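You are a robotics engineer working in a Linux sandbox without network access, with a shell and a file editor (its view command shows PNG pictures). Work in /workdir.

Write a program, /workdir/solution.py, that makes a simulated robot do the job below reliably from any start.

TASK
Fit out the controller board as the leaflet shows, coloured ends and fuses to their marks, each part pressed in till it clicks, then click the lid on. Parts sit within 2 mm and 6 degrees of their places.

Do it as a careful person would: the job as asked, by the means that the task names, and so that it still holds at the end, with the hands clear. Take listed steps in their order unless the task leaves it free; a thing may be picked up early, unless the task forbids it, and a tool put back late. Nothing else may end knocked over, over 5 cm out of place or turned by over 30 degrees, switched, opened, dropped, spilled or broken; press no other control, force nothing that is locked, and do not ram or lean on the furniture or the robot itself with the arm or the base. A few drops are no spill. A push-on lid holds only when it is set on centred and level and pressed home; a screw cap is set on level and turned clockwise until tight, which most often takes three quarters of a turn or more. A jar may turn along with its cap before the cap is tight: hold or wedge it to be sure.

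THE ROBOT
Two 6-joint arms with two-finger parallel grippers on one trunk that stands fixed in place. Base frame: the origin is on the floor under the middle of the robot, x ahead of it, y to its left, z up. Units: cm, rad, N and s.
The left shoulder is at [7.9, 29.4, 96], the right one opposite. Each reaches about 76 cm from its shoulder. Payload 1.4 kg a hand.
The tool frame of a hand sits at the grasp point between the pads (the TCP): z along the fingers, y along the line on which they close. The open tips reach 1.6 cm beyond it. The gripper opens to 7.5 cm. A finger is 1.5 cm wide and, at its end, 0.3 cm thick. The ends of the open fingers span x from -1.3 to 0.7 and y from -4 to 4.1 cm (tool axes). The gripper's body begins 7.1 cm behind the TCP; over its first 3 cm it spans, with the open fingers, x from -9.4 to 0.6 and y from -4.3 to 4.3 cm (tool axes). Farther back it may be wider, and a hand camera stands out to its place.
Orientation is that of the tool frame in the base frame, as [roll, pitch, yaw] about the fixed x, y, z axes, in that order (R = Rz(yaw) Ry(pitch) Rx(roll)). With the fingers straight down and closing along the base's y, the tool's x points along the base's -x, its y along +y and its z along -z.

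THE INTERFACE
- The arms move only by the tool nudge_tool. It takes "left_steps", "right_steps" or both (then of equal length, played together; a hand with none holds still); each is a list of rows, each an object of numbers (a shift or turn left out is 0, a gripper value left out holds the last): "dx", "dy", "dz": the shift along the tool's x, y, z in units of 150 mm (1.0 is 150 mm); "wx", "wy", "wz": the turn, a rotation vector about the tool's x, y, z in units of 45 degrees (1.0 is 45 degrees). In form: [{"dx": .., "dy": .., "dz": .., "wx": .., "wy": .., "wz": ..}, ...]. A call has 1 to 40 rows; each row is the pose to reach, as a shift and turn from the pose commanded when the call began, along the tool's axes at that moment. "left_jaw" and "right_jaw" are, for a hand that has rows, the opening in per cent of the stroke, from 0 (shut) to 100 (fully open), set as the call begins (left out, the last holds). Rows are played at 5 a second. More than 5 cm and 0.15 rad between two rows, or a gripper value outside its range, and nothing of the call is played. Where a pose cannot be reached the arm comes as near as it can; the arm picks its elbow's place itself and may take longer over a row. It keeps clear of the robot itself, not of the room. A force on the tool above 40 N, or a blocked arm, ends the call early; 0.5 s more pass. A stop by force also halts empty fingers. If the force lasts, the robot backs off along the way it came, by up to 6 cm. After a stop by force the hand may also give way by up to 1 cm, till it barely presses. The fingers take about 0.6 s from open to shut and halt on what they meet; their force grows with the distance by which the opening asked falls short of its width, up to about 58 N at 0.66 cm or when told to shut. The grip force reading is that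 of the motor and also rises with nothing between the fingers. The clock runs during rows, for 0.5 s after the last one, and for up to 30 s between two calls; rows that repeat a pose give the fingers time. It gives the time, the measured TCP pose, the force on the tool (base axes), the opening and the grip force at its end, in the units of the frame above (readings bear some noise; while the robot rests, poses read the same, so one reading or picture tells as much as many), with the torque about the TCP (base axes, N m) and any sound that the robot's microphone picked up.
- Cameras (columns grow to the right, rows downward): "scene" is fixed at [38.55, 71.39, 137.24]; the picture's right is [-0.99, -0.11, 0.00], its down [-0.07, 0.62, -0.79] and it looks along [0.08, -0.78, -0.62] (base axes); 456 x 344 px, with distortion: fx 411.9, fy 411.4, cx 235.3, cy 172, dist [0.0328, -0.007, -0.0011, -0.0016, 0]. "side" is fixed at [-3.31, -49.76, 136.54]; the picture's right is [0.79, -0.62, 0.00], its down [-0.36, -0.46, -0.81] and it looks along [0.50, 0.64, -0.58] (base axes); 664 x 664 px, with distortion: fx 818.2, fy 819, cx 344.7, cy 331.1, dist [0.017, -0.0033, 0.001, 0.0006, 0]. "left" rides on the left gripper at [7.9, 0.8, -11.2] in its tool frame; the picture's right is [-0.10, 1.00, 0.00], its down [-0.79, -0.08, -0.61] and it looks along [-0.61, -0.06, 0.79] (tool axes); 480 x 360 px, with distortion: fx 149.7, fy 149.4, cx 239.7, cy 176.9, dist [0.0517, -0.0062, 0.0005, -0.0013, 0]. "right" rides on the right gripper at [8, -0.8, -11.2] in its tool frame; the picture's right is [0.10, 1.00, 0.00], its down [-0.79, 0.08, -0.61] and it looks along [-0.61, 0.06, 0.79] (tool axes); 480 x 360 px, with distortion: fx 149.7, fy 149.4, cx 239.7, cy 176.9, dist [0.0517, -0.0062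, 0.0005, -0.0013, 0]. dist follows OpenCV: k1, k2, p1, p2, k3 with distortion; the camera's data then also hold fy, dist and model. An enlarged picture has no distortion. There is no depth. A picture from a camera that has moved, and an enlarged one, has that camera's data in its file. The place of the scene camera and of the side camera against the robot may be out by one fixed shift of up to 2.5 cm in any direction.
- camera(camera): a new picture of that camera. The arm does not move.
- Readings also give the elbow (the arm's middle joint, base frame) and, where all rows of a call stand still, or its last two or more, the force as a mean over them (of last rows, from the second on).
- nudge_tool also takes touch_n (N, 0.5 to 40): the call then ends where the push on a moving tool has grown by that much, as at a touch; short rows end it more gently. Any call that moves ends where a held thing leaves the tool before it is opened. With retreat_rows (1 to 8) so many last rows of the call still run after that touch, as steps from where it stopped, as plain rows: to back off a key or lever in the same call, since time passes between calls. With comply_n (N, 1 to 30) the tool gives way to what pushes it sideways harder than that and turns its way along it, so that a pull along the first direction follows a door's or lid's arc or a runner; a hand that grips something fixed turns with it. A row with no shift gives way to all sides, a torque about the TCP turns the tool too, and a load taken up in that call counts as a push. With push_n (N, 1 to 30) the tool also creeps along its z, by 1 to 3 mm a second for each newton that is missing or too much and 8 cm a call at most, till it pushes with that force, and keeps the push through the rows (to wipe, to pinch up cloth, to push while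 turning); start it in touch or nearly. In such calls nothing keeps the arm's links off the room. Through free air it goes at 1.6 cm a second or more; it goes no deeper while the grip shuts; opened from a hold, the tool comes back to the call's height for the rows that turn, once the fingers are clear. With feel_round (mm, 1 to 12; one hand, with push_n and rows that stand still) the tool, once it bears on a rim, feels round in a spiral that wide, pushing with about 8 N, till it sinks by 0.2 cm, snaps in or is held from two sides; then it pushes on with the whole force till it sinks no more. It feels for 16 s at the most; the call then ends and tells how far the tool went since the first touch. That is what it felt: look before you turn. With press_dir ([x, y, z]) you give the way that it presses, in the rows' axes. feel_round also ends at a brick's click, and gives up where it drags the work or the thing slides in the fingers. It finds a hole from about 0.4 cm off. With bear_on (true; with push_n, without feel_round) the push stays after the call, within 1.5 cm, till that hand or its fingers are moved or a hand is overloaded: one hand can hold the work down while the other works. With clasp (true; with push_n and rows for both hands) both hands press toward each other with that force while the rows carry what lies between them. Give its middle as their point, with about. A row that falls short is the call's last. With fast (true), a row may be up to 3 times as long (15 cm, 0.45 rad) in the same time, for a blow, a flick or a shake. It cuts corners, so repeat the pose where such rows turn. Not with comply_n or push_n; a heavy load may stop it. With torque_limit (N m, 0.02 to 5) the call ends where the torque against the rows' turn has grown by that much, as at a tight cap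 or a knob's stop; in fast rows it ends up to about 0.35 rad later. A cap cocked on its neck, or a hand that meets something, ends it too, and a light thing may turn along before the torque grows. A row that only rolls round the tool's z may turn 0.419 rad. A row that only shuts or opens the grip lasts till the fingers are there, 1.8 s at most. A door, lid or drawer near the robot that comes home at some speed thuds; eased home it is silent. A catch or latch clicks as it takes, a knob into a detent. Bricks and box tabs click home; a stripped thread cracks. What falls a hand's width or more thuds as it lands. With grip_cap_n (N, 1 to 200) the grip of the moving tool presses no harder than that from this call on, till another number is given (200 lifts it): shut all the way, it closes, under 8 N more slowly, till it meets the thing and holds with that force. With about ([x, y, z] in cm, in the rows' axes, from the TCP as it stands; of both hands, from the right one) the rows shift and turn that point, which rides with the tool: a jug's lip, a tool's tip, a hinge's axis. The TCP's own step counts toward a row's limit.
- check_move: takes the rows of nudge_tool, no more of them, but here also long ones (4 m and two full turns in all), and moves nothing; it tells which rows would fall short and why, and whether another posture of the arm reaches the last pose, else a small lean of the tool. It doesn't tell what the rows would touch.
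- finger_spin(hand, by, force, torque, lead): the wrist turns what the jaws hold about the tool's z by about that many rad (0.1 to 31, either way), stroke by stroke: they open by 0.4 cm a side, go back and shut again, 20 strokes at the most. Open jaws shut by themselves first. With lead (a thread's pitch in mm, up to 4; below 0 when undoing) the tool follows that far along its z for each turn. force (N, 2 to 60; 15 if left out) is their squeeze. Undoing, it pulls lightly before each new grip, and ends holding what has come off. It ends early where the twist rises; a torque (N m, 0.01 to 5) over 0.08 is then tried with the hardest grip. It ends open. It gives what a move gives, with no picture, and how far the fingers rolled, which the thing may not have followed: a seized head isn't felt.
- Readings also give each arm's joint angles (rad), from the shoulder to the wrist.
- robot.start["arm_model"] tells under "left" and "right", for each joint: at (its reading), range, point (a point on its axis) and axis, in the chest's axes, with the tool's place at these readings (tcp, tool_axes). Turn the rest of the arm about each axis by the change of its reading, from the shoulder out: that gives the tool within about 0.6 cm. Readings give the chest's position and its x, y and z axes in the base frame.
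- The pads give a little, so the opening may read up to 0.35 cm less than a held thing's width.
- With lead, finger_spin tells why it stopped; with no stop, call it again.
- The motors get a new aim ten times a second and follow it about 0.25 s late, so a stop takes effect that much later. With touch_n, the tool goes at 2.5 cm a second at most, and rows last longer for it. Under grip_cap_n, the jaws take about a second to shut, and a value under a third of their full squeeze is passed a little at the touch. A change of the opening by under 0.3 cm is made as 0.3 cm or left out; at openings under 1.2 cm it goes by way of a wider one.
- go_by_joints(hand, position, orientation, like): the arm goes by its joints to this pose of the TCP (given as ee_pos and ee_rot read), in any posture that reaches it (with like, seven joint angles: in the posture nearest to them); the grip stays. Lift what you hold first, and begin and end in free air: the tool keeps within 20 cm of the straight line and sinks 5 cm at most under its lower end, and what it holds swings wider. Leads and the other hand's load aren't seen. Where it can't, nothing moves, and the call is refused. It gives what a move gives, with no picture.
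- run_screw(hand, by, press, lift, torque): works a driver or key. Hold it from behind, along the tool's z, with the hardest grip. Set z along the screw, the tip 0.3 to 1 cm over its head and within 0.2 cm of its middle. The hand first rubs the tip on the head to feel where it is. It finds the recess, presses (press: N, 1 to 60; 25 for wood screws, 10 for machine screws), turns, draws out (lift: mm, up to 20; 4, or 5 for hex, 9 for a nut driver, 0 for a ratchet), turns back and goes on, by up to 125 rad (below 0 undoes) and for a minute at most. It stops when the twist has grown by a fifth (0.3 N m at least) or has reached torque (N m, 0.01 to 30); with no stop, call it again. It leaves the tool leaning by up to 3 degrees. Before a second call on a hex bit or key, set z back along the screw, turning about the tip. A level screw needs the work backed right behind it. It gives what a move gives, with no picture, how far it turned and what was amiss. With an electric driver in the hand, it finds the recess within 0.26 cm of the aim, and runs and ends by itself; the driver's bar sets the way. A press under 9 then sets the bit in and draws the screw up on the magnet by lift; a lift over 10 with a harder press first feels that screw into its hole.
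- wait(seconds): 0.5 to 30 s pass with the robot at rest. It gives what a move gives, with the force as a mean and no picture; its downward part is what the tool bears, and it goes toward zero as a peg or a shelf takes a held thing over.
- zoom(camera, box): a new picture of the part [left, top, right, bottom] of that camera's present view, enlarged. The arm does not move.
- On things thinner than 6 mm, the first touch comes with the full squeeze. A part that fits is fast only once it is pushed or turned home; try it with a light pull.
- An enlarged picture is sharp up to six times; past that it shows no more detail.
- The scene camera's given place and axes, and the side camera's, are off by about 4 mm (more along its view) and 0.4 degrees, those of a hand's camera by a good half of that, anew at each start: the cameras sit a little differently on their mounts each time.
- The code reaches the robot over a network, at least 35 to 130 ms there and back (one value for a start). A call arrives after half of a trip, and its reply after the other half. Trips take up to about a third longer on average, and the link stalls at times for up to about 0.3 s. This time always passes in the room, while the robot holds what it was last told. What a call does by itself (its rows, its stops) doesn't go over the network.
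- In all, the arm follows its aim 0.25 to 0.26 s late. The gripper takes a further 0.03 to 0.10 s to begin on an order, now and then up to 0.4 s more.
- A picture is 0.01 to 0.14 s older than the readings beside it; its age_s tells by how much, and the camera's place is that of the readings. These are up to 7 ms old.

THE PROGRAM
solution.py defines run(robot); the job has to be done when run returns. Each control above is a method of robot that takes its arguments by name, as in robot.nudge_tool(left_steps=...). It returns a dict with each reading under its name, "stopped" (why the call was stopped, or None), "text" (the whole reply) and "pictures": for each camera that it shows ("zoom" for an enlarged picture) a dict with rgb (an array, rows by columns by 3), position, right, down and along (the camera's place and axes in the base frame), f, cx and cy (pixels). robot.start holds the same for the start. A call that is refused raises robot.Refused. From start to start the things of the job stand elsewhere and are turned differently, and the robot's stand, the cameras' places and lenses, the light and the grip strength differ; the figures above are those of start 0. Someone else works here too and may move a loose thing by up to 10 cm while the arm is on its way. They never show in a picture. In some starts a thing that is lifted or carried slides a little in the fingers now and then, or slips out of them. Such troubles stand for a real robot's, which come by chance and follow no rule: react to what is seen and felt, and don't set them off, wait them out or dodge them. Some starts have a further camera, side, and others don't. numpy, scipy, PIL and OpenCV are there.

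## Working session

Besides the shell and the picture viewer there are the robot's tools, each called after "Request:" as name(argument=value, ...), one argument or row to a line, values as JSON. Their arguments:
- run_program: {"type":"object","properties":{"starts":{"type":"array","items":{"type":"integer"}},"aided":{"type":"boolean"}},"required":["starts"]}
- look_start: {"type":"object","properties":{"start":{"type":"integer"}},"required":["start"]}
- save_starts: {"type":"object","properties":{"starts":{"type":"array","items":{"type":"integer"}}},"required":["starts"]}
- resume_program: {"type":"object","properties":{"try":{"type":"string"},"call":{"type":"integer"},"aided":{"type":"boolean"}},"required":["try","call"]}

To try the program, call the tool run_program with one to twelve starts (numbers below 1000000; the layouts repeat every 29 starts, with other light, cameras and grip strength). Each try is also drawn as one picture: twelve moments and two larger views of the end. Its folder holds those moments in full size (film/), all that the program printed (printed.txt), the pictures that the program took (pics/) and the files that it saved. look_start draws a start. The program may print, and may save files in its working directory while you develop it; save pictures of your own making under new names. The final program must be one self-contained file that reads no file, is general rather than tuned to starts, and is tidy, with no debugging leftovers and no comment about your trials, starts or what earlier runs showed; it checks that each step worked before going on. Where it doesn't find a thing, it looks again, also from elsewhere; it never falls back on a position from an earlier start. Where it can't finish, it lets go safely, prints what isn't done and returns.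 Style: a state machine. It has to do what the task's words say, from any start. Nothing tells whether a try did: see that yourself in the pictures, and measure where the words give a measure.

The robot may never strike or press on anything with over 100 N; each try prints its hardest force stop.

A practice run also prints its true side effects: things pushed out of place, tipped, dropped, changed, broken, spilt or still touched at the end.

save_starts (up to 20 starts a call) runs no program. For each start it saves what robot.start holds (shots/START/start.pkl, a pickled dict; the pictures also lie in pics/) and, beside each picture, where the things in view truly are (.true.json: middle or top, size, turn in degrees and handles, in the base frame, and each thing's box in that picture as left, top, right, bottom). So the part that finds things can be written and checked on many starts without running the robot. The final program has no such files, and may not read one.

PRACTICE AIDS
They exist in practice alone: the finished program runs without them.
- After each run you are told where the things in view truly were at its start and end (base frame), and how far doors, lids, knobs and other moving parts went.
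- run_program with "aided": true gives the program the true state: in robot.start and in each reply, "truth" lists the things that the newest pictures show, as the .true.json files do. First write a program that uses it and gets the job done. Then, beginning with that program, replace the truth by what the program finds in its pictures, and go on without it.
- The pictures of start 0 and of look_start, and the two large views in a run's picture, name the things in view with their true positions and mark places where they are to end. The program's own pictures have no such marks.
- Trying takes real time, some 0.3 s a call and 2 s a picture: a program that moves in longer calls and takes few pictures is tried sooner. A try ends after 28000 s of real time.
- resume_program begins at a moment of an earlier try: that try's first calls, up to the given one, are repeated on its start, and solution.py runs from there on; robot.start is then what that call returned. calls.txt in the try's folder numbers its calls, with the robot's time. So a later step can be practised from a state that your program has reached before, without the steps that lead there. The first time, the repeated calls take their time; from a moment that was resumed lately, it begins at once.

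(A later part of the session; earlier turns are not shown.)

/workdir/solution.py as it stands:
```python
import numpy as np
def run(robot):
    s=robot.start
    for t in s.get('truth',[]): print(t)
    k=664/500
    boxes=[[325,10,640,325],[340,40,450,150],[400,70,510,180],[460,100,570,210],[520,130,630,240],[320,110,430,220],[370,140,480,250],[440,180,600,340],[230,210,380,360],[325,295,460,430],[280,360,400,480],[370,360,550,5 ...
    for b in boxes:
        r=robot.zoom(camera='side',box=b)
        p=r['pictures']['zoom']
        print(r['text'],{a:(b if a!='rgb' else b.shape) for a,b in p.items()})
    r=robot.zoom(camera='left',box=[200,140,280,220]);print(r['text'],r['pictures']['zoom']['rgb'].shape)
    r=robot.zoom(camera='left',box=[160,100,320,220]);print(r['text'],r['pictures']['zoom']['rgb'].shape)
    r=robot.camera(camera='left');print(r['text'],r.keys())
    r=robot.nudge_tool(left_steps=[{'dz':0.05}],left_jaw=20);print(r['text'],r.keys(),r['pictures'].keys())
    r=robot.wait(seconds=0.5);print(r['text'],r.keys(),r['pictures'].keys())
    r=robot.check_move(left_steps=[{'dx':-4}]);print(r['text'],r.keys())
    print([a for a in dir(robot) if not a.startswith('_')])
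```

```bash
cd /workdir; ls runs/003_start2 runs/003_start2/*/; cat runs/003_start2/calls.txt; cut -c1-600 runs/003_start2/printed.txt | head -70
```

```text
runs/003_start2:
calls.txt
film
film.png
pics
printed.txt
solution.py

runs/003_start2/film/:
00_0s.png
01_0s.png
02_0s.png
03_0s.png
04_0s.png
05_0s.png
06_4s.png
07_4s.png
08_4s.png
09_4s.png
10_4s.png
11_4s.png

runs/003_start2/pics/:
000_left.json
000_left.png
000_right.json
000_right.png
000_scene.json
000_scene.png
000_side.json
000_side.png
001_zoom.json
001_zoom.png
002_zoom.json
002_zoom.png
003_zoom.json
003_zoom.png
004_zoom.json
004_zoom.png
005_zoom.json
005_zoom.png
006_zoom.json
006_zoom.png
007_zoom.json
007_zoom.png
008_zoom.json
008_zoom.png
009_zoom.json
009_zoom.png
010_zoom.json
010_zoom.png
011_zoom.json
011_zoom.png
012_zoom.json
012_zoom.png
013_zoom.json
013_zoom.png
014_zoom.json
014_zoom.png
015_left.json
015_left.png
1 0.1 s zoom
2 0.2 s zoom
3 0.3 s zoom
4 0.5 s zoom
5 0.6 s zoom
6 0.7 s zoom
7 0.8 s zoom
8 1.0 s zoom
9 1.1 s zoom
10 1.2 s zoom
11 1.3 s zoom
12 1.5 s zoom
13 1.6 s zoom
14 1.7 s zoom
15 1.8 s camera
16 3.1 s nudge_tool
17 4.2 s wait
18 4.3 s check_move
{'name': 'controller board', 'centre': [47.8, 18.6, 75.0], 'size': [19.8, 13.8, 1.9], 'yaw': -21.0, 'tilt': 0, 'foot_top_z': [74.0, 75.9]}
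{'name': 'motor driver', 'centre': [51.3, 3.5, 75.6], 'size': [1.5, 2.0, 2.4], 'yaw': -90.0, 'tilt': 0, 'foot_top_z': [74.4, 76.8]}
{'name': 'motor driver', 'centre': [51.3, -1.5, 75.6], 'size': [1.5, 2.0, 2.4], 'yaw': -90.0, 'tilt': 0, 'foot_top_z': [74.4, 76.8]}
{'name': 'motor driver', 'centre': [51.3, -6.5, 75.6], 'size': [1.5, 2.0, 2.4], 'yaw': -90.0, 'tilt': 0, 'foot_top_z': [74.4, 76.8]}
{'name': 'motor driver', 'centre': [46.5, 3.5, 75.6], 'size': [1.5, 2.0, 2.4], 'yaw': -90.0, 'tilt': 0, 'foot_top_z': [74.4, 76.8]}
{'name': 'motor driver', 'centre': [46.5, -1.5, 75.6], 'size': [1.5, 2.0, 2.4], 'yaw': -90.0, 'tilt': 0, 'foot_top_z': [74.4, 76.8]}
{'name': 'red blade fuse', 'centre': [32.3, 3.5, 75.4], 'size': [1.9, 0.5, 1.9], 'yaw': -90.0, 'tilt': 0, 'foot_top_z': [74.5, 76.4]}
{'name': 'blue blade fuse', 'centre': [32.3, -1.5, 75.4], 'size': [1.9, 0.5, 1.9], 'yaw': -90.0, 'tilt': 0, 'foot_top_z': [74.5, 76.4]}
{'name': 'terminal block', 'centre': [41.2, 3.5, 75.4], 'size': [2.1, 1.4, 2.1], 'yaw': -90.0, 'tilt': 0, 'foot_top_z': [74.4, 76.5]}
{'name': 'terminal block', 'centre': [41.2, -1.5, 75.4], 'size': [2.1, 1.4, 2.1], 'yaw': -90.0, 'tilt': 0, 'foot_top_z': [74.4, 76.5]}
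{'name': 'plug-in relay', 'centre': [45.8, -6.5, 75.8], 'size': [1.8, 2.3, 2.8], 'yaw': -90.0, 'tilt': 0, 'foot_top_z': [74.4, 77.2]}
{'name': 'radio module', 'centre': [35.7, -6.5, 75.3], 'size': [2.6, 4.0, 1.8], 'yaw': -90.0, 'tilt': 0, 'foot_top_z': [74.4, 76.2]}
{'name': 'fan lid', 'centre': [41.8, -17.5, 77.5], 'size': [19.7, 13.7, 6.3], 'yaw': 0.0, 'tilt': 0, 'foot_top_z': [74.4, 80.7]}
{'name': 'folded teal t-shirt', 'centre': [39.1, -38.5, 77.1], 'size': [21.5, 24.4, 2.1], 'yaw': -89.0, 'tilt': 0, 'foot_top_z': [76.1, 78.1]}
{'name': 'folded teal t-shirt', 'centre': [40.0, -39.2, 75.0], 'size': [21.5, 24.4, 2.1], 'yaw': -91.0, 'tilt': 0, 'foot_top_z': [73.8, 76.2]}
{'name': 'purple t-shirt', 'centre': [35.8, 45.9, 77.9], 'corners': [[31.1, 53.9, 75.9], [24.0, 45.0, 75.5], [36.4, 35.0, 74.6], [43.7, 51.1, 78.9]], 'top_z': 83.8, 'own_corners': [[39.0, 50.0, 74.5], [36.5, 45.1, 74.5], [24.6, 44.8, 74.5], [31.9, 48.4, 74.5]], 'lies_open': 0.16, 'neck': [33.4, 46.7, 81.3]}
2.11 times; it has an f, cx and cy of its own {'position': array([  4.95, -30.14, 209.39]), 'right': array([ 0.6797, -0.7335,  0.    ]), 'down': array([-0.6774, -0.6277, -0.3835]), 'along': array([ 0.2813,  0.2607, -0.9235]), 'f': 1930.5, 'cx': 41.6, 'cy': 676.7, 'age_s': 0.019, 'rgb': (664, 664, 3)}
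6.04 times; it has an f, cx and cy of its own {'position': array([  4.95, -30.14, 209.39]), 'right': array([ 0.6797, -0.7335,  0.    ]), 'down': array([-0.6774, -0.6277, -0.3835]), 'along': array([ 0.2813,  0.2607, -0.9235]), 'f': 5519.9, 'cx': 28.6, 'cy': 1755.6, 'age_s': 0.049, 'rgb': (664, 664, 3)}
6.04 times; it has an f, cx and cy of its own {'position': array([  4.95, -30.14, 209.39]), 'right': array([ 0.6797, -0.7335,  0.    ]), 'down': array([-0.6774, -0.6277, -0.3835]), 'along': array([ 0.2813,  0.2607, -0.9235]), 'f': 5524.0, 'cx': -333.9, 'cy': 1575.5, 'age_s': 0.036, 'rgb': (664, 664, 3)}
6.04 times; it has an f, cx and cy of its own {'position': array([  4.95, -30.14, 209.39]), 'right': array([ 0.6797, -0.7335,  0.    ]), 'down': array([-0.6774, -0.6277, -0.3835]), 'along': array([ 0.2813,  0.2607, -0.9235]), 'f': 5524.0, 'cx': -695.8, 'cy': 1394.5, 'age_s': 0.033, 'rgb': (664, 664, 3)}
6.04 times; it has an f, cx and cy of its own {'position': array([  4.95, -30.14, 209.39]), 'right': array([ 0.6797, -0.7335,  0.    ]), 'down': array([-0.6774, -0.6277, -0.3835]), 'along': array([ 0.2813,  0.2607, -0.9235]), 'f': 5524.0, 'cx': -1057.2, 'cy': 1213.3, 'age_s': 0.02, 'rgb': (664, 664, 3)}
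6.04 times; it has an f, cx and cy of its own {'position': array([  4.95, -30.14, 209.39]), 'right': array([ 0.6797, -0.7335,  0.    ]), 'down': array([-0.6774, -0.6277, -0.3835]), 'along': array([ 0.2813,  0.2607, -0.9235]), 'f': 5519.9, 'cx': 149.1, 'cy': 1333.6, 'age_s': 0.05, 'rgb': (664, 664, 3)}
6.04 times; it has an f, cx and cy of its own {'position': array([  4.95, -30.14, 209.39]), 'right': array([ 0.6797, -0.7335,  0.    ]), 'down': array([-0.6774, -0.6277, -0.3835]), 'along': array([ 0.2813,  0.2607, -0.9235]), 'f': 5519.9, 'cx': -152.8, 'cy': 1152.9, 'age_s': 0.037, 'rgb': (664, 664, 3)}
4.15 times; it has an f, cx and cy of its own {'position': array([  4.95, -30.14, 209.39]), 'right': array([ 0.6797, -0.7335,  0.    ]), 'down': array([-0.6774, -0.6277, -0.3835]), 'along': array([ 0.2813,  0.2607, -0.9235]), 'f': 3796.7, 'cx': -395.1, 'cy': 626.9, 'age_s': 0.024, 'rgb': (664, 664, 3)}
4.43 times; it has an f, cx and cy of its own {'position': array([  4.95, -30.14, 209.39]), 'right': array([ 0.6797, -0.7335,  0.    ]), 'down': array([-0.6774, -0.6277, -0.3835]), 'along': array([ 0.2813,  0.2607, -0.9235]), 'f': 4047.3, 'cx': 507.7, 'cy': 535.9, 'age_s': 0.044, 'rgb': (664, 664, 3)}
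4.92 times; it has an f, cx and cy of its own {'position': array([  4.95, -30.14, 209.39]), 'right': array([ 0.6797, -0.7335,  0.    ]), 'down': array([-0.6774, -0.6277, -0.3835]), 'along': array([ 0.2813,  0.2607, -0.9235]), 'f': 4496.2, 'cx': 96.9, 'cy': 177.9, 'age_s': 0.031, 'rgb': (664, 664, 3)}
5.53 times; it has an f, cx and cy of its own {'position': array([  4.95, -30.14, 209.39]), 'right': array([ 0.6797, -0.7335,  0.    ]), 'down': array([-0.6774, -0.6277, -0.3835]), 'along': array([ 0.2813,  0.2607, -0.9235]), 'f': 5057.0, 'cx': 357.9, 'cy': -159.1, 'age_s': 0.038, 'rgb': (664, 664, 3)}
3.69 times; it has an f, cx and cy of its own {'position': array([  4.95, -30.14, 209.39]), 'right': array([ 0.6797, -0.7335,  0.    ]), 'down': array([-0.6774, -0.6277, -0.3835]), 'along': array([ 0.2813,  0.2607, -0.9235]), 'f': 3375.2, 'cx': -93.2, 'cy': -105.9, 'age_s': 0.025, 'rgb': (664, 664, 3)}
4.49 times; it has an f, cx and cy of its own (358, 480, 3)
3.01 times; it has an f, cx and cy of its own (358, 480, 3)
taken dict_keys(['stopped', 'text', 'taken', 'truth', 'pictures'])
time: 3.1
left_ee_pos: [33.53, 20.97, 95.27]
left_ee_rot: [3.14, 0.005, 3.131]
left_wrist_force: [0.6, 0.5, 1.5]
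left_torque: [0.01, 0.01, 0.0]
left_grip_width: 1.49
left_gripper_force: 0.1
left_joint angles: [0.279, 0.229, 0.0, 1.677, 1.23, 1.574, 0.267]
left_elbow: [13.69, 27.81, 121.69]
right_ee_pos: [26.67, -44.69, 99.64]
right_ee_rot: [-3.138, -0.011, 3.133]
right_wrist_force: [-0.4, -0.1, -0.9]
right_torque: [-0.03, -0.01, -0.03]
right_grip_width: 7.51
right_gripper_force: 0.0
right_joint angles: [-0.527, 0.079, 0.0, 1.681, 1.389, 1.58, -0.517]
right_elbow: [9.5, -31.99, 122.29]
left joints allow a turn about the tool's z of: [2.443, -1.745]
chest position: [-0.0, 0.01, 96.0]
chest axes: [[1.0, 0.0, 0.0], [0.0, 1.0, 0.0], [0.0, 0.0, 1.0]] dict_keys(['stopped', 'text', 'time', 'left_ee_pos', 'left_ee_rot', 'left_wrist_force', 'left_torque', 'left_grip_width', 'left_gripper_force', 'left_joint angles', 'left_elbow', 'right_ee_pos', 'right_ee_rot', 'right_wrist_force', 'right_torque', 'right_grip_width', 'right_gripper_force', 'right_joint angles', 'right_elbow', "left joints allow a turn about the tool's z of", 'chest position', 'chest axes', 'truth', 'pictures']) dict_keys([])
time: 4.2
left_ee_pos: [33.52, 20.97, 95.26]
left_ee_rot: [3.14, 0.005, 3.131]
left_wrist_force: [0.5, -0.2, 1.4]
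left_mean force: [0.37, 0.24, 1.47]
left_torque: [0.01, 0.06, -0.02]
left_grip_width: 1.49
left_gripper_force: 0.1
left_joint angles: [0.279, 0.229, 0.0, 1.679, 1.23, 1.574, 0.267]
left_elbow: [13.69, 27.81, 121.69]
right_ee_pos: [26.67, -44.69, 99.64]
right_ee_rot: [-3.138, -0.011, 3.133]
right_wrist_force: [0.5, -0.5, -0.1]
right_mean force: [0.19, -0.35, 0.08]
right_torque: [-0.02, -0.02, -0.02]
right_grip_width: 7.51
right_gripper_force: 0.0
right_joint angles: [-0.527, 0.079, 0.0, 1.681, 1.389, 1.58, -0.517]
right_elbow: [9.5, -31.99, 122.29]
```

View /workdir/runs/003_start2/film.png

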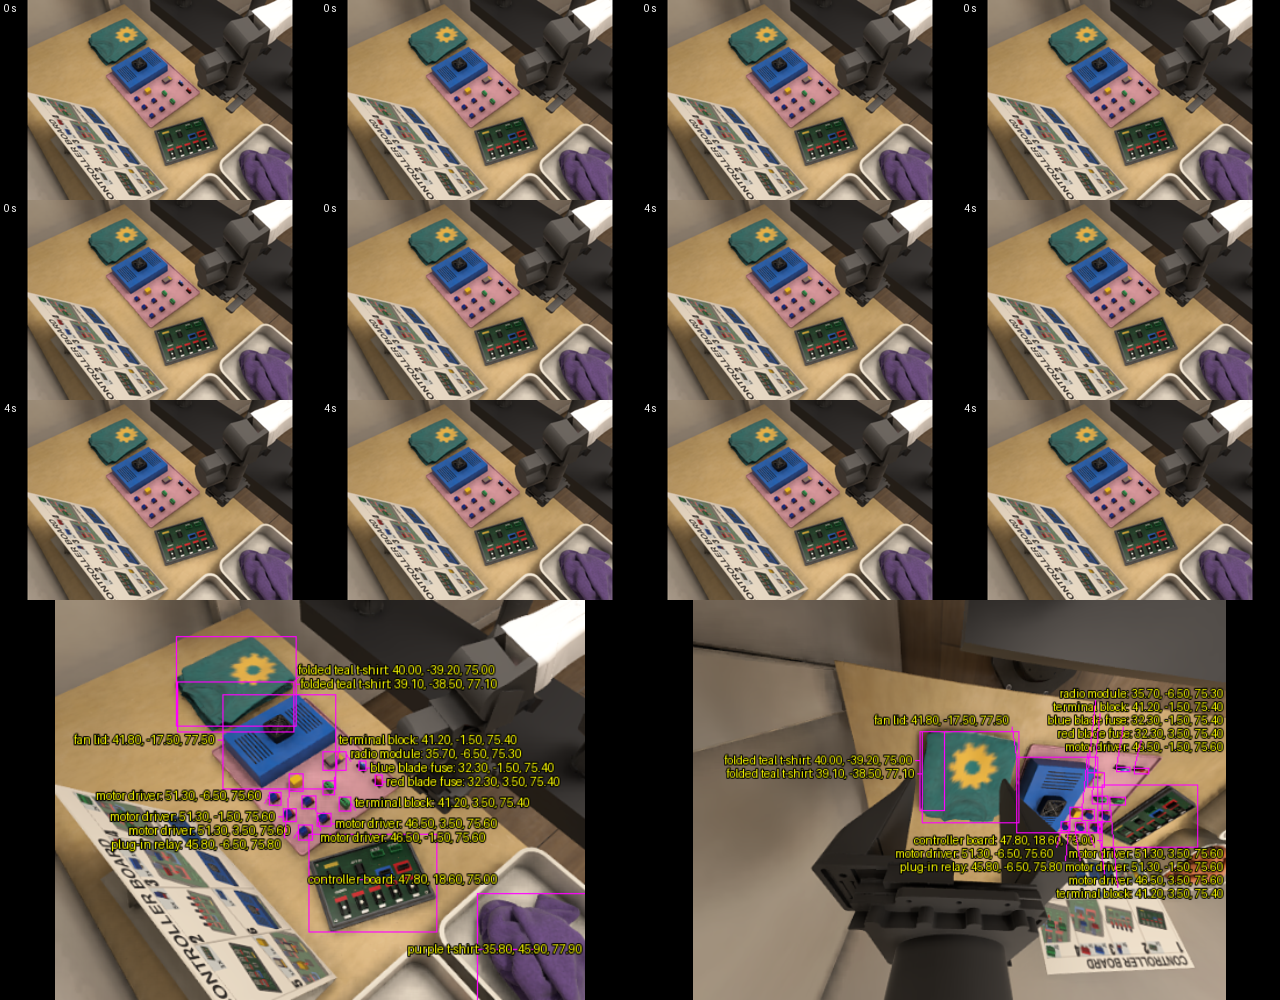

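```bash
cd /workdir; cat > v/mont.py <<'E'
import sys
from PIL import Image, ImageDraw
# usage: mont.py out cols cell files...
out,cols,s=sys.argv[1],int(sys.argv[2]),int(sys.argv[3]); fs=sys.argv[4:]
ims=[Image.open(f).convert('RGB') for f in fs]
ims=[im.resize((s,int(im.size[1]*s/im.size[0])),Image.LANCZOS) for im in ims]
h=max(im.size[1] for im in ims)
W=Image.new('RGB',(s*cols,h*((len(ims)+cols-1)//cols)))
for i,im in enumerate(ims):
    ImageDraw.Draw(im).text((2,2),fs[i].split('/')[-1],fill=(255,255,0))
    W.paste(im,((i%cols)*s,(i//cols)*h))
W.save(out)
E
P=runs/003_start2/pics; python3 v/mont.py v/a.png 3 664 $P/00[2-7]_zoom.png;python3 v/mont.py v/b.png 3 664 $P/001_zoom.png $P/00[89]_zoom.png $P/01[0-2]_zoom.png
```

```text
(no output)
```

View /workdir/v/a.png

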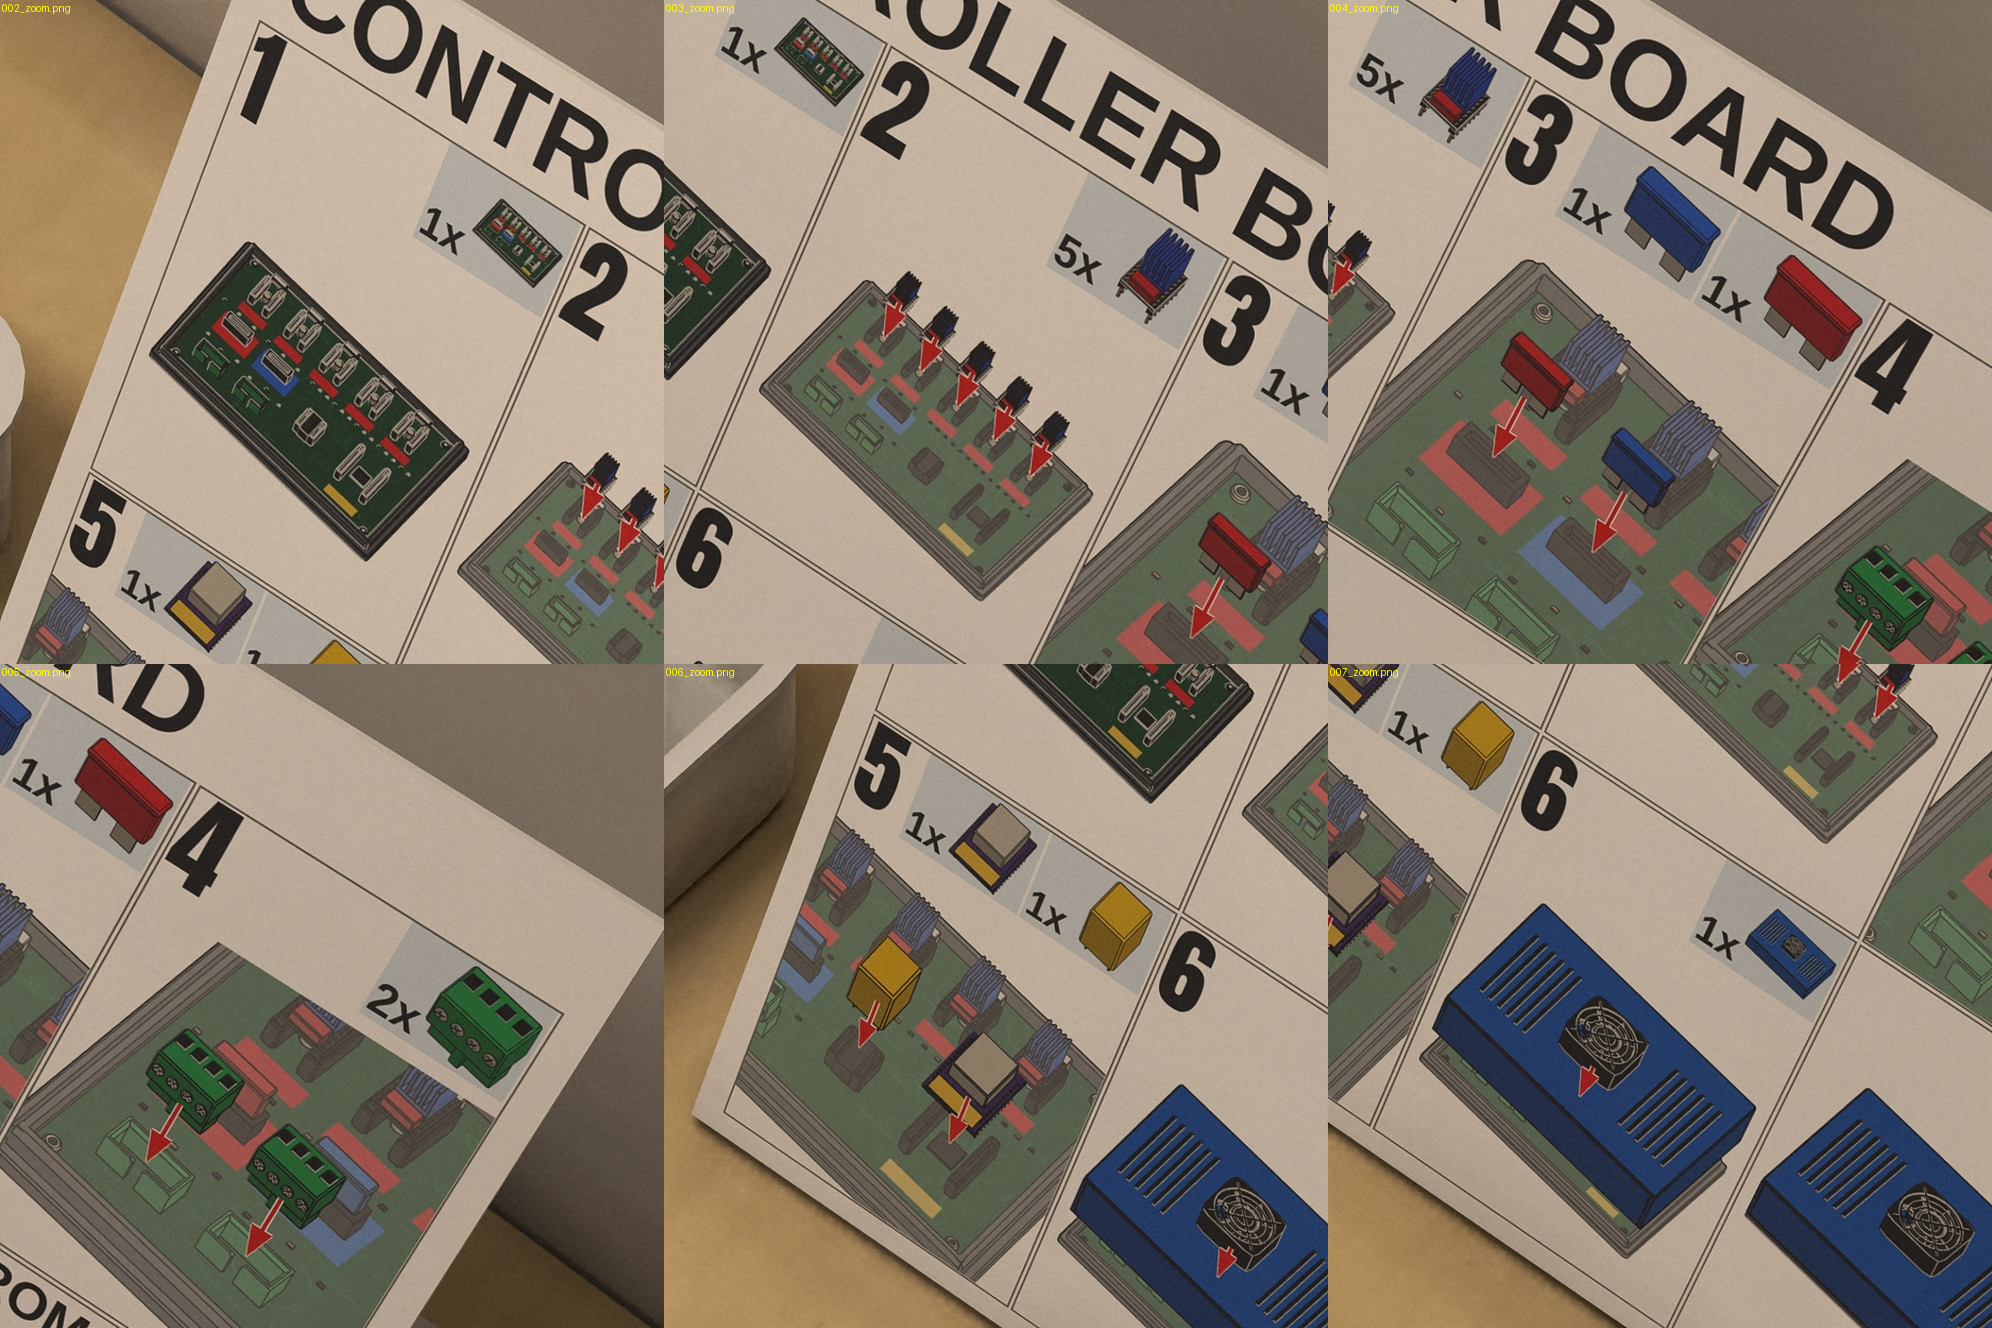

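View /workdir/v/b.png

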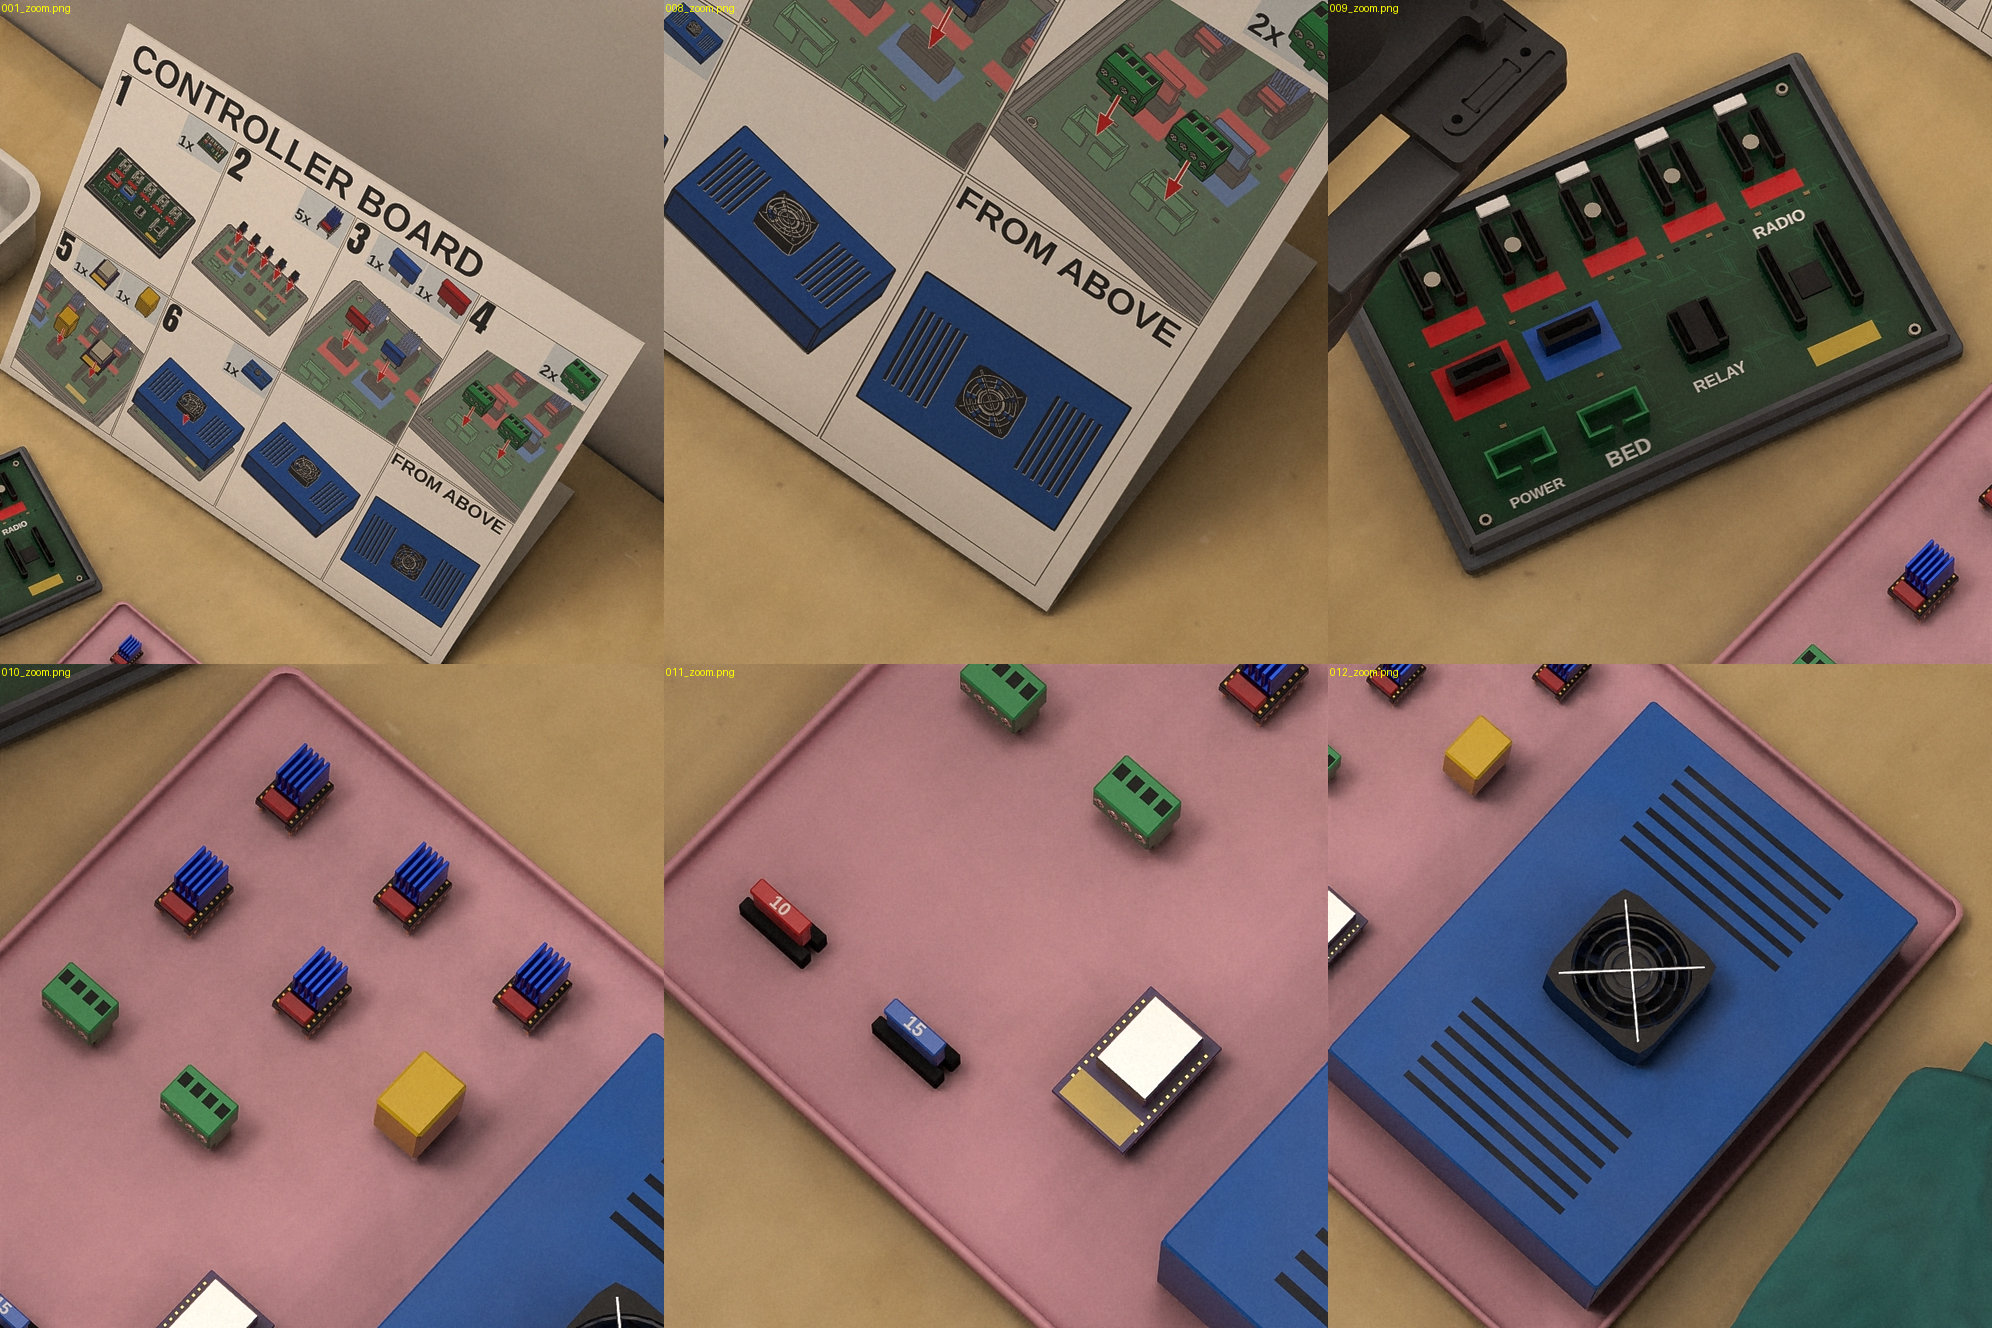

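```bash
mkdir -p /workdir/dev; cd /workdir; cat > dev/base.py <<'E'
import numpy as np, cv2, pickle, time
from scipy.spatial.transform import Rotation as Rot

def rotvec(v): return Rot.from_rotvec(v).as_matrix()
def logrot(R): return Rot.from_matrix(R).as_rotvec()
def pose(R=None,p=(0,0,0)):
    T=np.eye(4)
    if R is not None: T[:3,:3]=R
    T[:3,3]=p
    return T
def rz(a): return rotvec([0,0,a])
def ry(a): return rotvec([0,a,0])
def rx(a): return rotvec([a,0,0])
inv=np.linalg.inv
DOWN=np.diag([-1.,1.,-1.])
D=np.pi/180
def tool(p,yaw=0,lean=0):
    return pose(rz(yaw*D)@ry(-lean*D)@DOWN,p)

class Bot:
    def __init__(s,robot):
        s.r=robot; s.last=robot.start; s.log=[]; s.n=0; s.truth=robot.start.get('truth')
    def T(s,h):
        return pose(Rot.from_euler('xyz',s.last[h+'_ee_rot']).as_matrix(),s.last[h+'_ee_pos'])
    def row(s,A,B):
        d=inv(A)@B; w=logrot(d[:3,:3])/(np.pi/4); t=d[:3,3]/15
        return dict(zip(('dx','dy','dz','wx','wy','wz'),map(float,(*t,*w))))
    def nudge(s,h,rows,jaw=None,**k):
        k[h+'_steps']=rows
        if jaw is not None: k[h+'_jaw']=float(np.clip(jaw/7.5*100,0,100))
        s.last=s.r.nudge_tool(**k)
        s.log.append(('move',h,k,{a:b for a,b in s.last.items() if a!='pictures'}))
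        if s.last['stopped']: print('STOPPED',s.last['stopped'])
        return s.last
    def go(s,h,G,step=2.5,astep=0.13,hold=0,**k):
        A=s.T(h); w=logrot(G[:3,:3]@A[:3,:3].T); d=G[:3,3]-A[:3,3]
        n=int(max(1,np.ceil(np.linalg.norm(d)/step),np.ceil(np.linalg.norm(w)/astep))); n=min(n,40-hold)
        rows=[s.row(A,pose(rotvec(w*u)@A[:3,:3],A[:3,3]+d*u)) for u in np.arange(1,n+1)/n]
        return s.nudge(h,rows+[rows[-1]]*hold,**k)
    def rel(s,h,d,**k):
        G=s.T(h); G[:3,3]+=d
        return s.go(h,G,**k)
    def zoom(s,cam,box=None,tag=''):
        r=s.r.zoom(camera=cam,box=[int(round(b)) for b in box]) if box is not None else s.r.camera(camera=cam)
        p=r['pictures']['zoom' if box is not None else cam]; s.n+=1
        if r.get('truth'): s.truth=r['truth']
        s.log.append(('pic',cam,dict(n=s.n,tag=tag,box=box,truth=r.get('truth'),**{a:b for a,b in p.items() if a!='rgb'}),{a:b for a,b in s.last.items() if a!='pictures'}))
        return p
    def campose(s,cam):
        p=s.r.start['pictures'][cam]
        C=pose(np.c_[p['right'],p['down'],p['along']],p['position'])
        if cam in('left','right'):
            S=s.r.start
            C=s.T(cam)@inv(pose(Rot.from_euler('xyz',S[cam+'_ee_rot']).as_matrix(),S[cam+'_ee_pos']))@C
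        return C
    def look(s,cam,X,z,tag=''):
        p=s.r.start['pictures'][cam]; H,W=p['rgb'].shape[:2]
        c=(inv(s.campose(cam))@[*X,1])[:3]; u=c[:2]/c[2]; r2=u@u
        u=u*(1+p['dist'][0]*r2+p['dist'][1]*r2*r2)*p['f']+[p['cx'],p['cy']]
        w,h=W/z,H/z
        l=np.clip(u[0]-w/2,0,W-w); t=np.clip(u[1]-h/2,0,H-h)
        return s.zoom(cam,[l,t,l+w,t+h],tag)
    def save(s):
        pickle.dump((s.log,{a:b for a,b in s.r.start.items() if a!='pictures'}),open('log.pkl','wb'))
    def thing(s,name,k=0):
        return [t for t in s.r.start['truth'] if t['name']==name][k]
    def show(s,h,msg=''):
        L=s.last
        print(msg,'t',L['time'],L[h+'_ee_pos'],np.round(np.array(L[h+'_ee_rot'])/D,2),'F',L[h+'_wrist_force'],L.get(h+'_mean force',''),'w',L[h+'_grip_width'],L[h+'_gripper_force'],'q',L[h+'_joint angles'],{k:v for k,v in L.items() if not k.startswith(('left_','right_','chest','left joints','right joints')) and k not in('text','truth','pictures','time','arm_model') and v})
E
cat > dev/e1.py <<'E'
def run(robot):
    b=Bot(robot); t0=time.time()
    B=b.thing('controller board'); c=np.array(B['centre']); R=rz(B['yaw']*D)
    b.go('right',tool([25,-40,97])); b.go('left',tool([22,38,97]))
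    b.look('side',c,3.5,'board')
    for dx in(-4.5,4.5): b.look('side',c+R@[dx,0,0],6,'board')
    b.look('scene',c,3.5,'board')
    for p,yaw,lean in (((-2,0,14),0,0),((2,0,8),0,0),((0,-4,5),0,0),((0,4,5),0,0),((0,0,8),60,0),((0,0,8),-80,0),((0,0,6),0,30),((-3,0,10),0,-20)):
        G=tool(c+p,yaw,lean); b.go('left',G); b.show('left',str(G[:3,3])); 
        b.look('left',c,2,'board')
    b.zoom('left')
    # small steps
    b.go('left',tool(c+[0,0,6]))
    for ax in range(3):
        for sgn in (1,-1):
            for i in range(6):
                d=np.zeros(3); d[ax]=0.1*sgn
                b.rel('left',d); b.show('left',str(d))
    for name in('motor driver','terminal block','plug-in relay','radio module','red blade fuse','fan lid'):
        X=np.array(b.thing(name,-1)['centre']); z=6 if name!='fan lid' else 1.5
        if name=='fan lid': X[2]+=6
        b.go('left',tool([22,38,97]))
        for yaw,lean in((0,0),(80,0),(40,30)):
            b.go('right',tool(X+[0,0,6],yaw,lean)); b.show('right',name)
            b.look('right',b.thing(name,-1)['centre'],z,name)
    b.save(); print(time.time()-t0)
E
cat dev/base.py dev/e1.py > solution.py
```

```text
(no output)
```

Request:
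run_program(
  starts=[12],
  aided=true,
)

```text
start 12: the program ran to its end; ended at 105 s after 102 calls; force stops 0; side effects: none; picture: runs/004_start12/film.png
truly, at the start (base frame, cm): controller board middle [41.9, 15.5, 75.0], turned -92.0 degrees; motor driver middle [50.4, 0.2, 75.6], turned -89.0 degrees; motor driver middle [50.5, -4.8, 75.6], turned -89.0 degrees; motor driver middle [50.6, -9.8, 75.6], turned -89.0 degrees; motor driver middle [45.6, 0.1, 75.6], turned -89.0 degrees; motor driver middle [45.7, -4.9, 75.6], turned -89.0 degrees; red blade fuse middle [31.4, -0.1, 75.4], turned -89.0 degrees; blue blade fuse middle [31.5, -5.1, 75.4], turned -89.0 degrees; terminal block middle [40.3, 0.0, 75.4], turned -89.0 degrees; terminal block middle [40.4, -5.0, 75.4], turned -89.0 degrees; plug-in relay middle [45.1, -9.9, 75.8], turned -89.0 degrees; radio module middle [35.0, -10.1, 75.3], turned -89.0 degrees; fan lid middle [41.3, -20.9, 77.5], turned 1.0 degrees; antistatic tray middle [41.1, -12.6, 74.6], turned -89.0 degrees; folded teal t-shirt middle [39.1, -43.5, 77.1], turned -89.0 degrees; folded teal t-shirt middle [40.0, -44.2, 75.0], turned -91.0 degrees
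truly, at the end (base frame, cm): controller board middle [41.9, 15.5, 75.0], turned -92.0 degrees; motor driver middle [50.4, 0.2, 75.6], turned -89.0 degrees; motor driver middle [50.5, -4.8, 75.6], turned -89.0 degrees; motor driver middle [50.6, -9.8, 75.6], turned -89.0 degrees; motor driver middle [45.6, 0.1, 75.6], turned -89.0 degrees; motor driver middle [45.7, -4.9, 75.6], turned -89.0 degrees; red blade fuse middle [31.4, -0.1, 75.4], turned -89.0 degrees; blue blade fuse middle [31.5, -5.1, 75.4], turned -89.0 degrees; terminal block middle [40.3, 0.0, 75.4], turned -89.0 degrees; terminal block middle [40.4, -5.0, 75.4], turned -89.0 degrees; plug-in relay middle [45.1, -9.9, 75.8], turned -89.0 degrees; radio module middle [35.0, -10.1, 75.3], turned -89.0 degrees; fan lid middle [41.3, -20.9, 77.5], turned 1.0 degrees; antistatic tray middle [41.1, -12.6, 74.6], turned -89.0 degrees; purple t-shirt middle [35.8, 40.9, 77.9], its own corners (two of the hem, then the upper outer ends) [[39.0, 45.0, 74.5], [36.5, 40.1, 74.5], [24.6, 39.8, 74.5], [31.9, 43.4, 74.5]], the middle of its top edge [33.4, 41.7, 81.3], 16% lying open; laundry basket middle [35.8, 42.0, 77.5], turned -90.0 degrees
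628, 1.082, 0.0, 0.859, 1.243, 1.566, -0.721] {}
motor driver t 65.8 [45.41, -5.25, 81.46] [-178.99   28.59 -136.19] F [5.0, 2.4, -2.1]  w 7.49 0.0 q [0.548, 0.618, 0.0, 1.728, 0.304, 1.485, -0.19] {}
terminal block t 68.6 [41.17, -4.78, 81.57] [ 178.99    2.01 -178.88] F [-6.0, -3.6, 0.0]  w 7.49 0.1 q [0.571, 0.859, 0.0, 1.257, 0.99, 1.574, 0.55] {}
terminal block t 71.4 [39.68, -5.32, 81.26] [ 178.53   -1.49 -103.48] F [6.8, 4.7, -0.8]  w 7.49 0.1 q [0.693, 0.866, 0.0, 1.265, 1.045, 1.566, -0.642] {}
terminal block t 73.5 [39.97, -5.22, 81.16] [ 179.91   28.42 -136.94] F [3.4, 2.7, -1.9]  w 7.49 0.0 q [0.616, 0.483, 0.0, 1.962, 0.204, 1.504, -0.119] {}
plug-in relay t 76.3 [45.89, -9.54, 81.99] [ 178.3     2.52 -178.99] F [-6.4, -2.8, 0.8]  w 7.49 0.0 q [0.431, 0.92, 0.0, 1.124, 1.045, 1.56, 0.414] {}
plug-in relay t 79.1 [44.11, -10.13, 81.64] [ 177.5    -1.72 -103.42] F [6.6, 3.7, -1.5]  w 7.49 0.1 q [0.548, 0.913, 0.0, 1.164, 1.115, 1.56, -0.787] {}
plug-in relay t 81.2 [44.75, -10.38, 81.51] [-178.99   28.3  -136.42] F [4.0, 2.1, -1.5]  w 7.49 0.1 q [0.447, 0.522, 0.0, 1.881, 0.26, 1.44, -0.279] {}
radio module t 84.0 [35.55, -9.76, 81.65] [ 178.53    1.38 -178.48] F [-3.4, -2.5, 1.0]  w 7.49 0.0 q [0.536, 0.59, 0.0, 1.726, 0.792, 1.559, 0.51] {}
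radio module t 86.8 [34.34, -10.23, 81.11] [ 178.3    -1.09 -103.48] F [4.6, 3.4, -2.1]  w 7.49 0.1 q [0.682, 0.602, 0.0, 1.737, 0.836, 1.56, -0.653] {}
radio module t 88.8 [34.67, -10.5, 81.08] [-179.11   28.53 -136.42] F [2.8, 2.7, -3.0]  w 7.49 0.0 q [0.583, 0.257, 0.0, 2.306, 0.087, 1.503, -0.155] {}
red blade fuse t 91.7 [32.22, 0.28, 81.62] [ 178.48    2.18 -178.88] F [-3.7, -3.7, 0.1]  w 7.49 0.0 q [0.785, 0.702, 0.0, 1.534, 0.862, 1.58, 0.764] {}
red blade fuse t 94.5 [30.79, -0.26, 81.25] [ 178.71   -1.43 -103.53] F [5.3, 5.0, -1.5]  w 7.49 0.0 q [0.918, 0.763, 0.0, 1.45, 0.958, 1.56, -0.417] {}
red blade fuse t 96.5 [30.88, -0.58, 81.19] [ 179.97   27.9  -136.59] F [3.7, 3.2, -1.9]  w 7.49 0.0 q [0.881, 0.379, 0.0, 2.121, 0.159, 1.628, 0.11] {}
fan lid t 100.0 [41.71, -20.97, 89.58] [179.11   2.41 179.91] F [-5.7, -0.8, -1.3]  w 7.49 0.1 q [0.22, 0.529, 0.0, 1.482, 1.086, 1.564, 0.22] {}
fan lid t 102.8 [40.47, -21.0, 89.38] [ 177.9    -0.92 -102.62] F [6.4, 2.0, -0.7]  w 7.49 0.0 q [0.356, 0.485, 0.0, 1.567, 1.129, 1.564, -0.995] {}
fan lid t 105.0 [41.26, -21.1, 89.45] [-179.39   29.11 -136.88] F [5.2, 1.2, 0.1]  w 7.49 0.0 q [0.188, 0.152, 0.0, 2.037, 0.508, 1.316, -0.503] {}
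93.09570932388306
```

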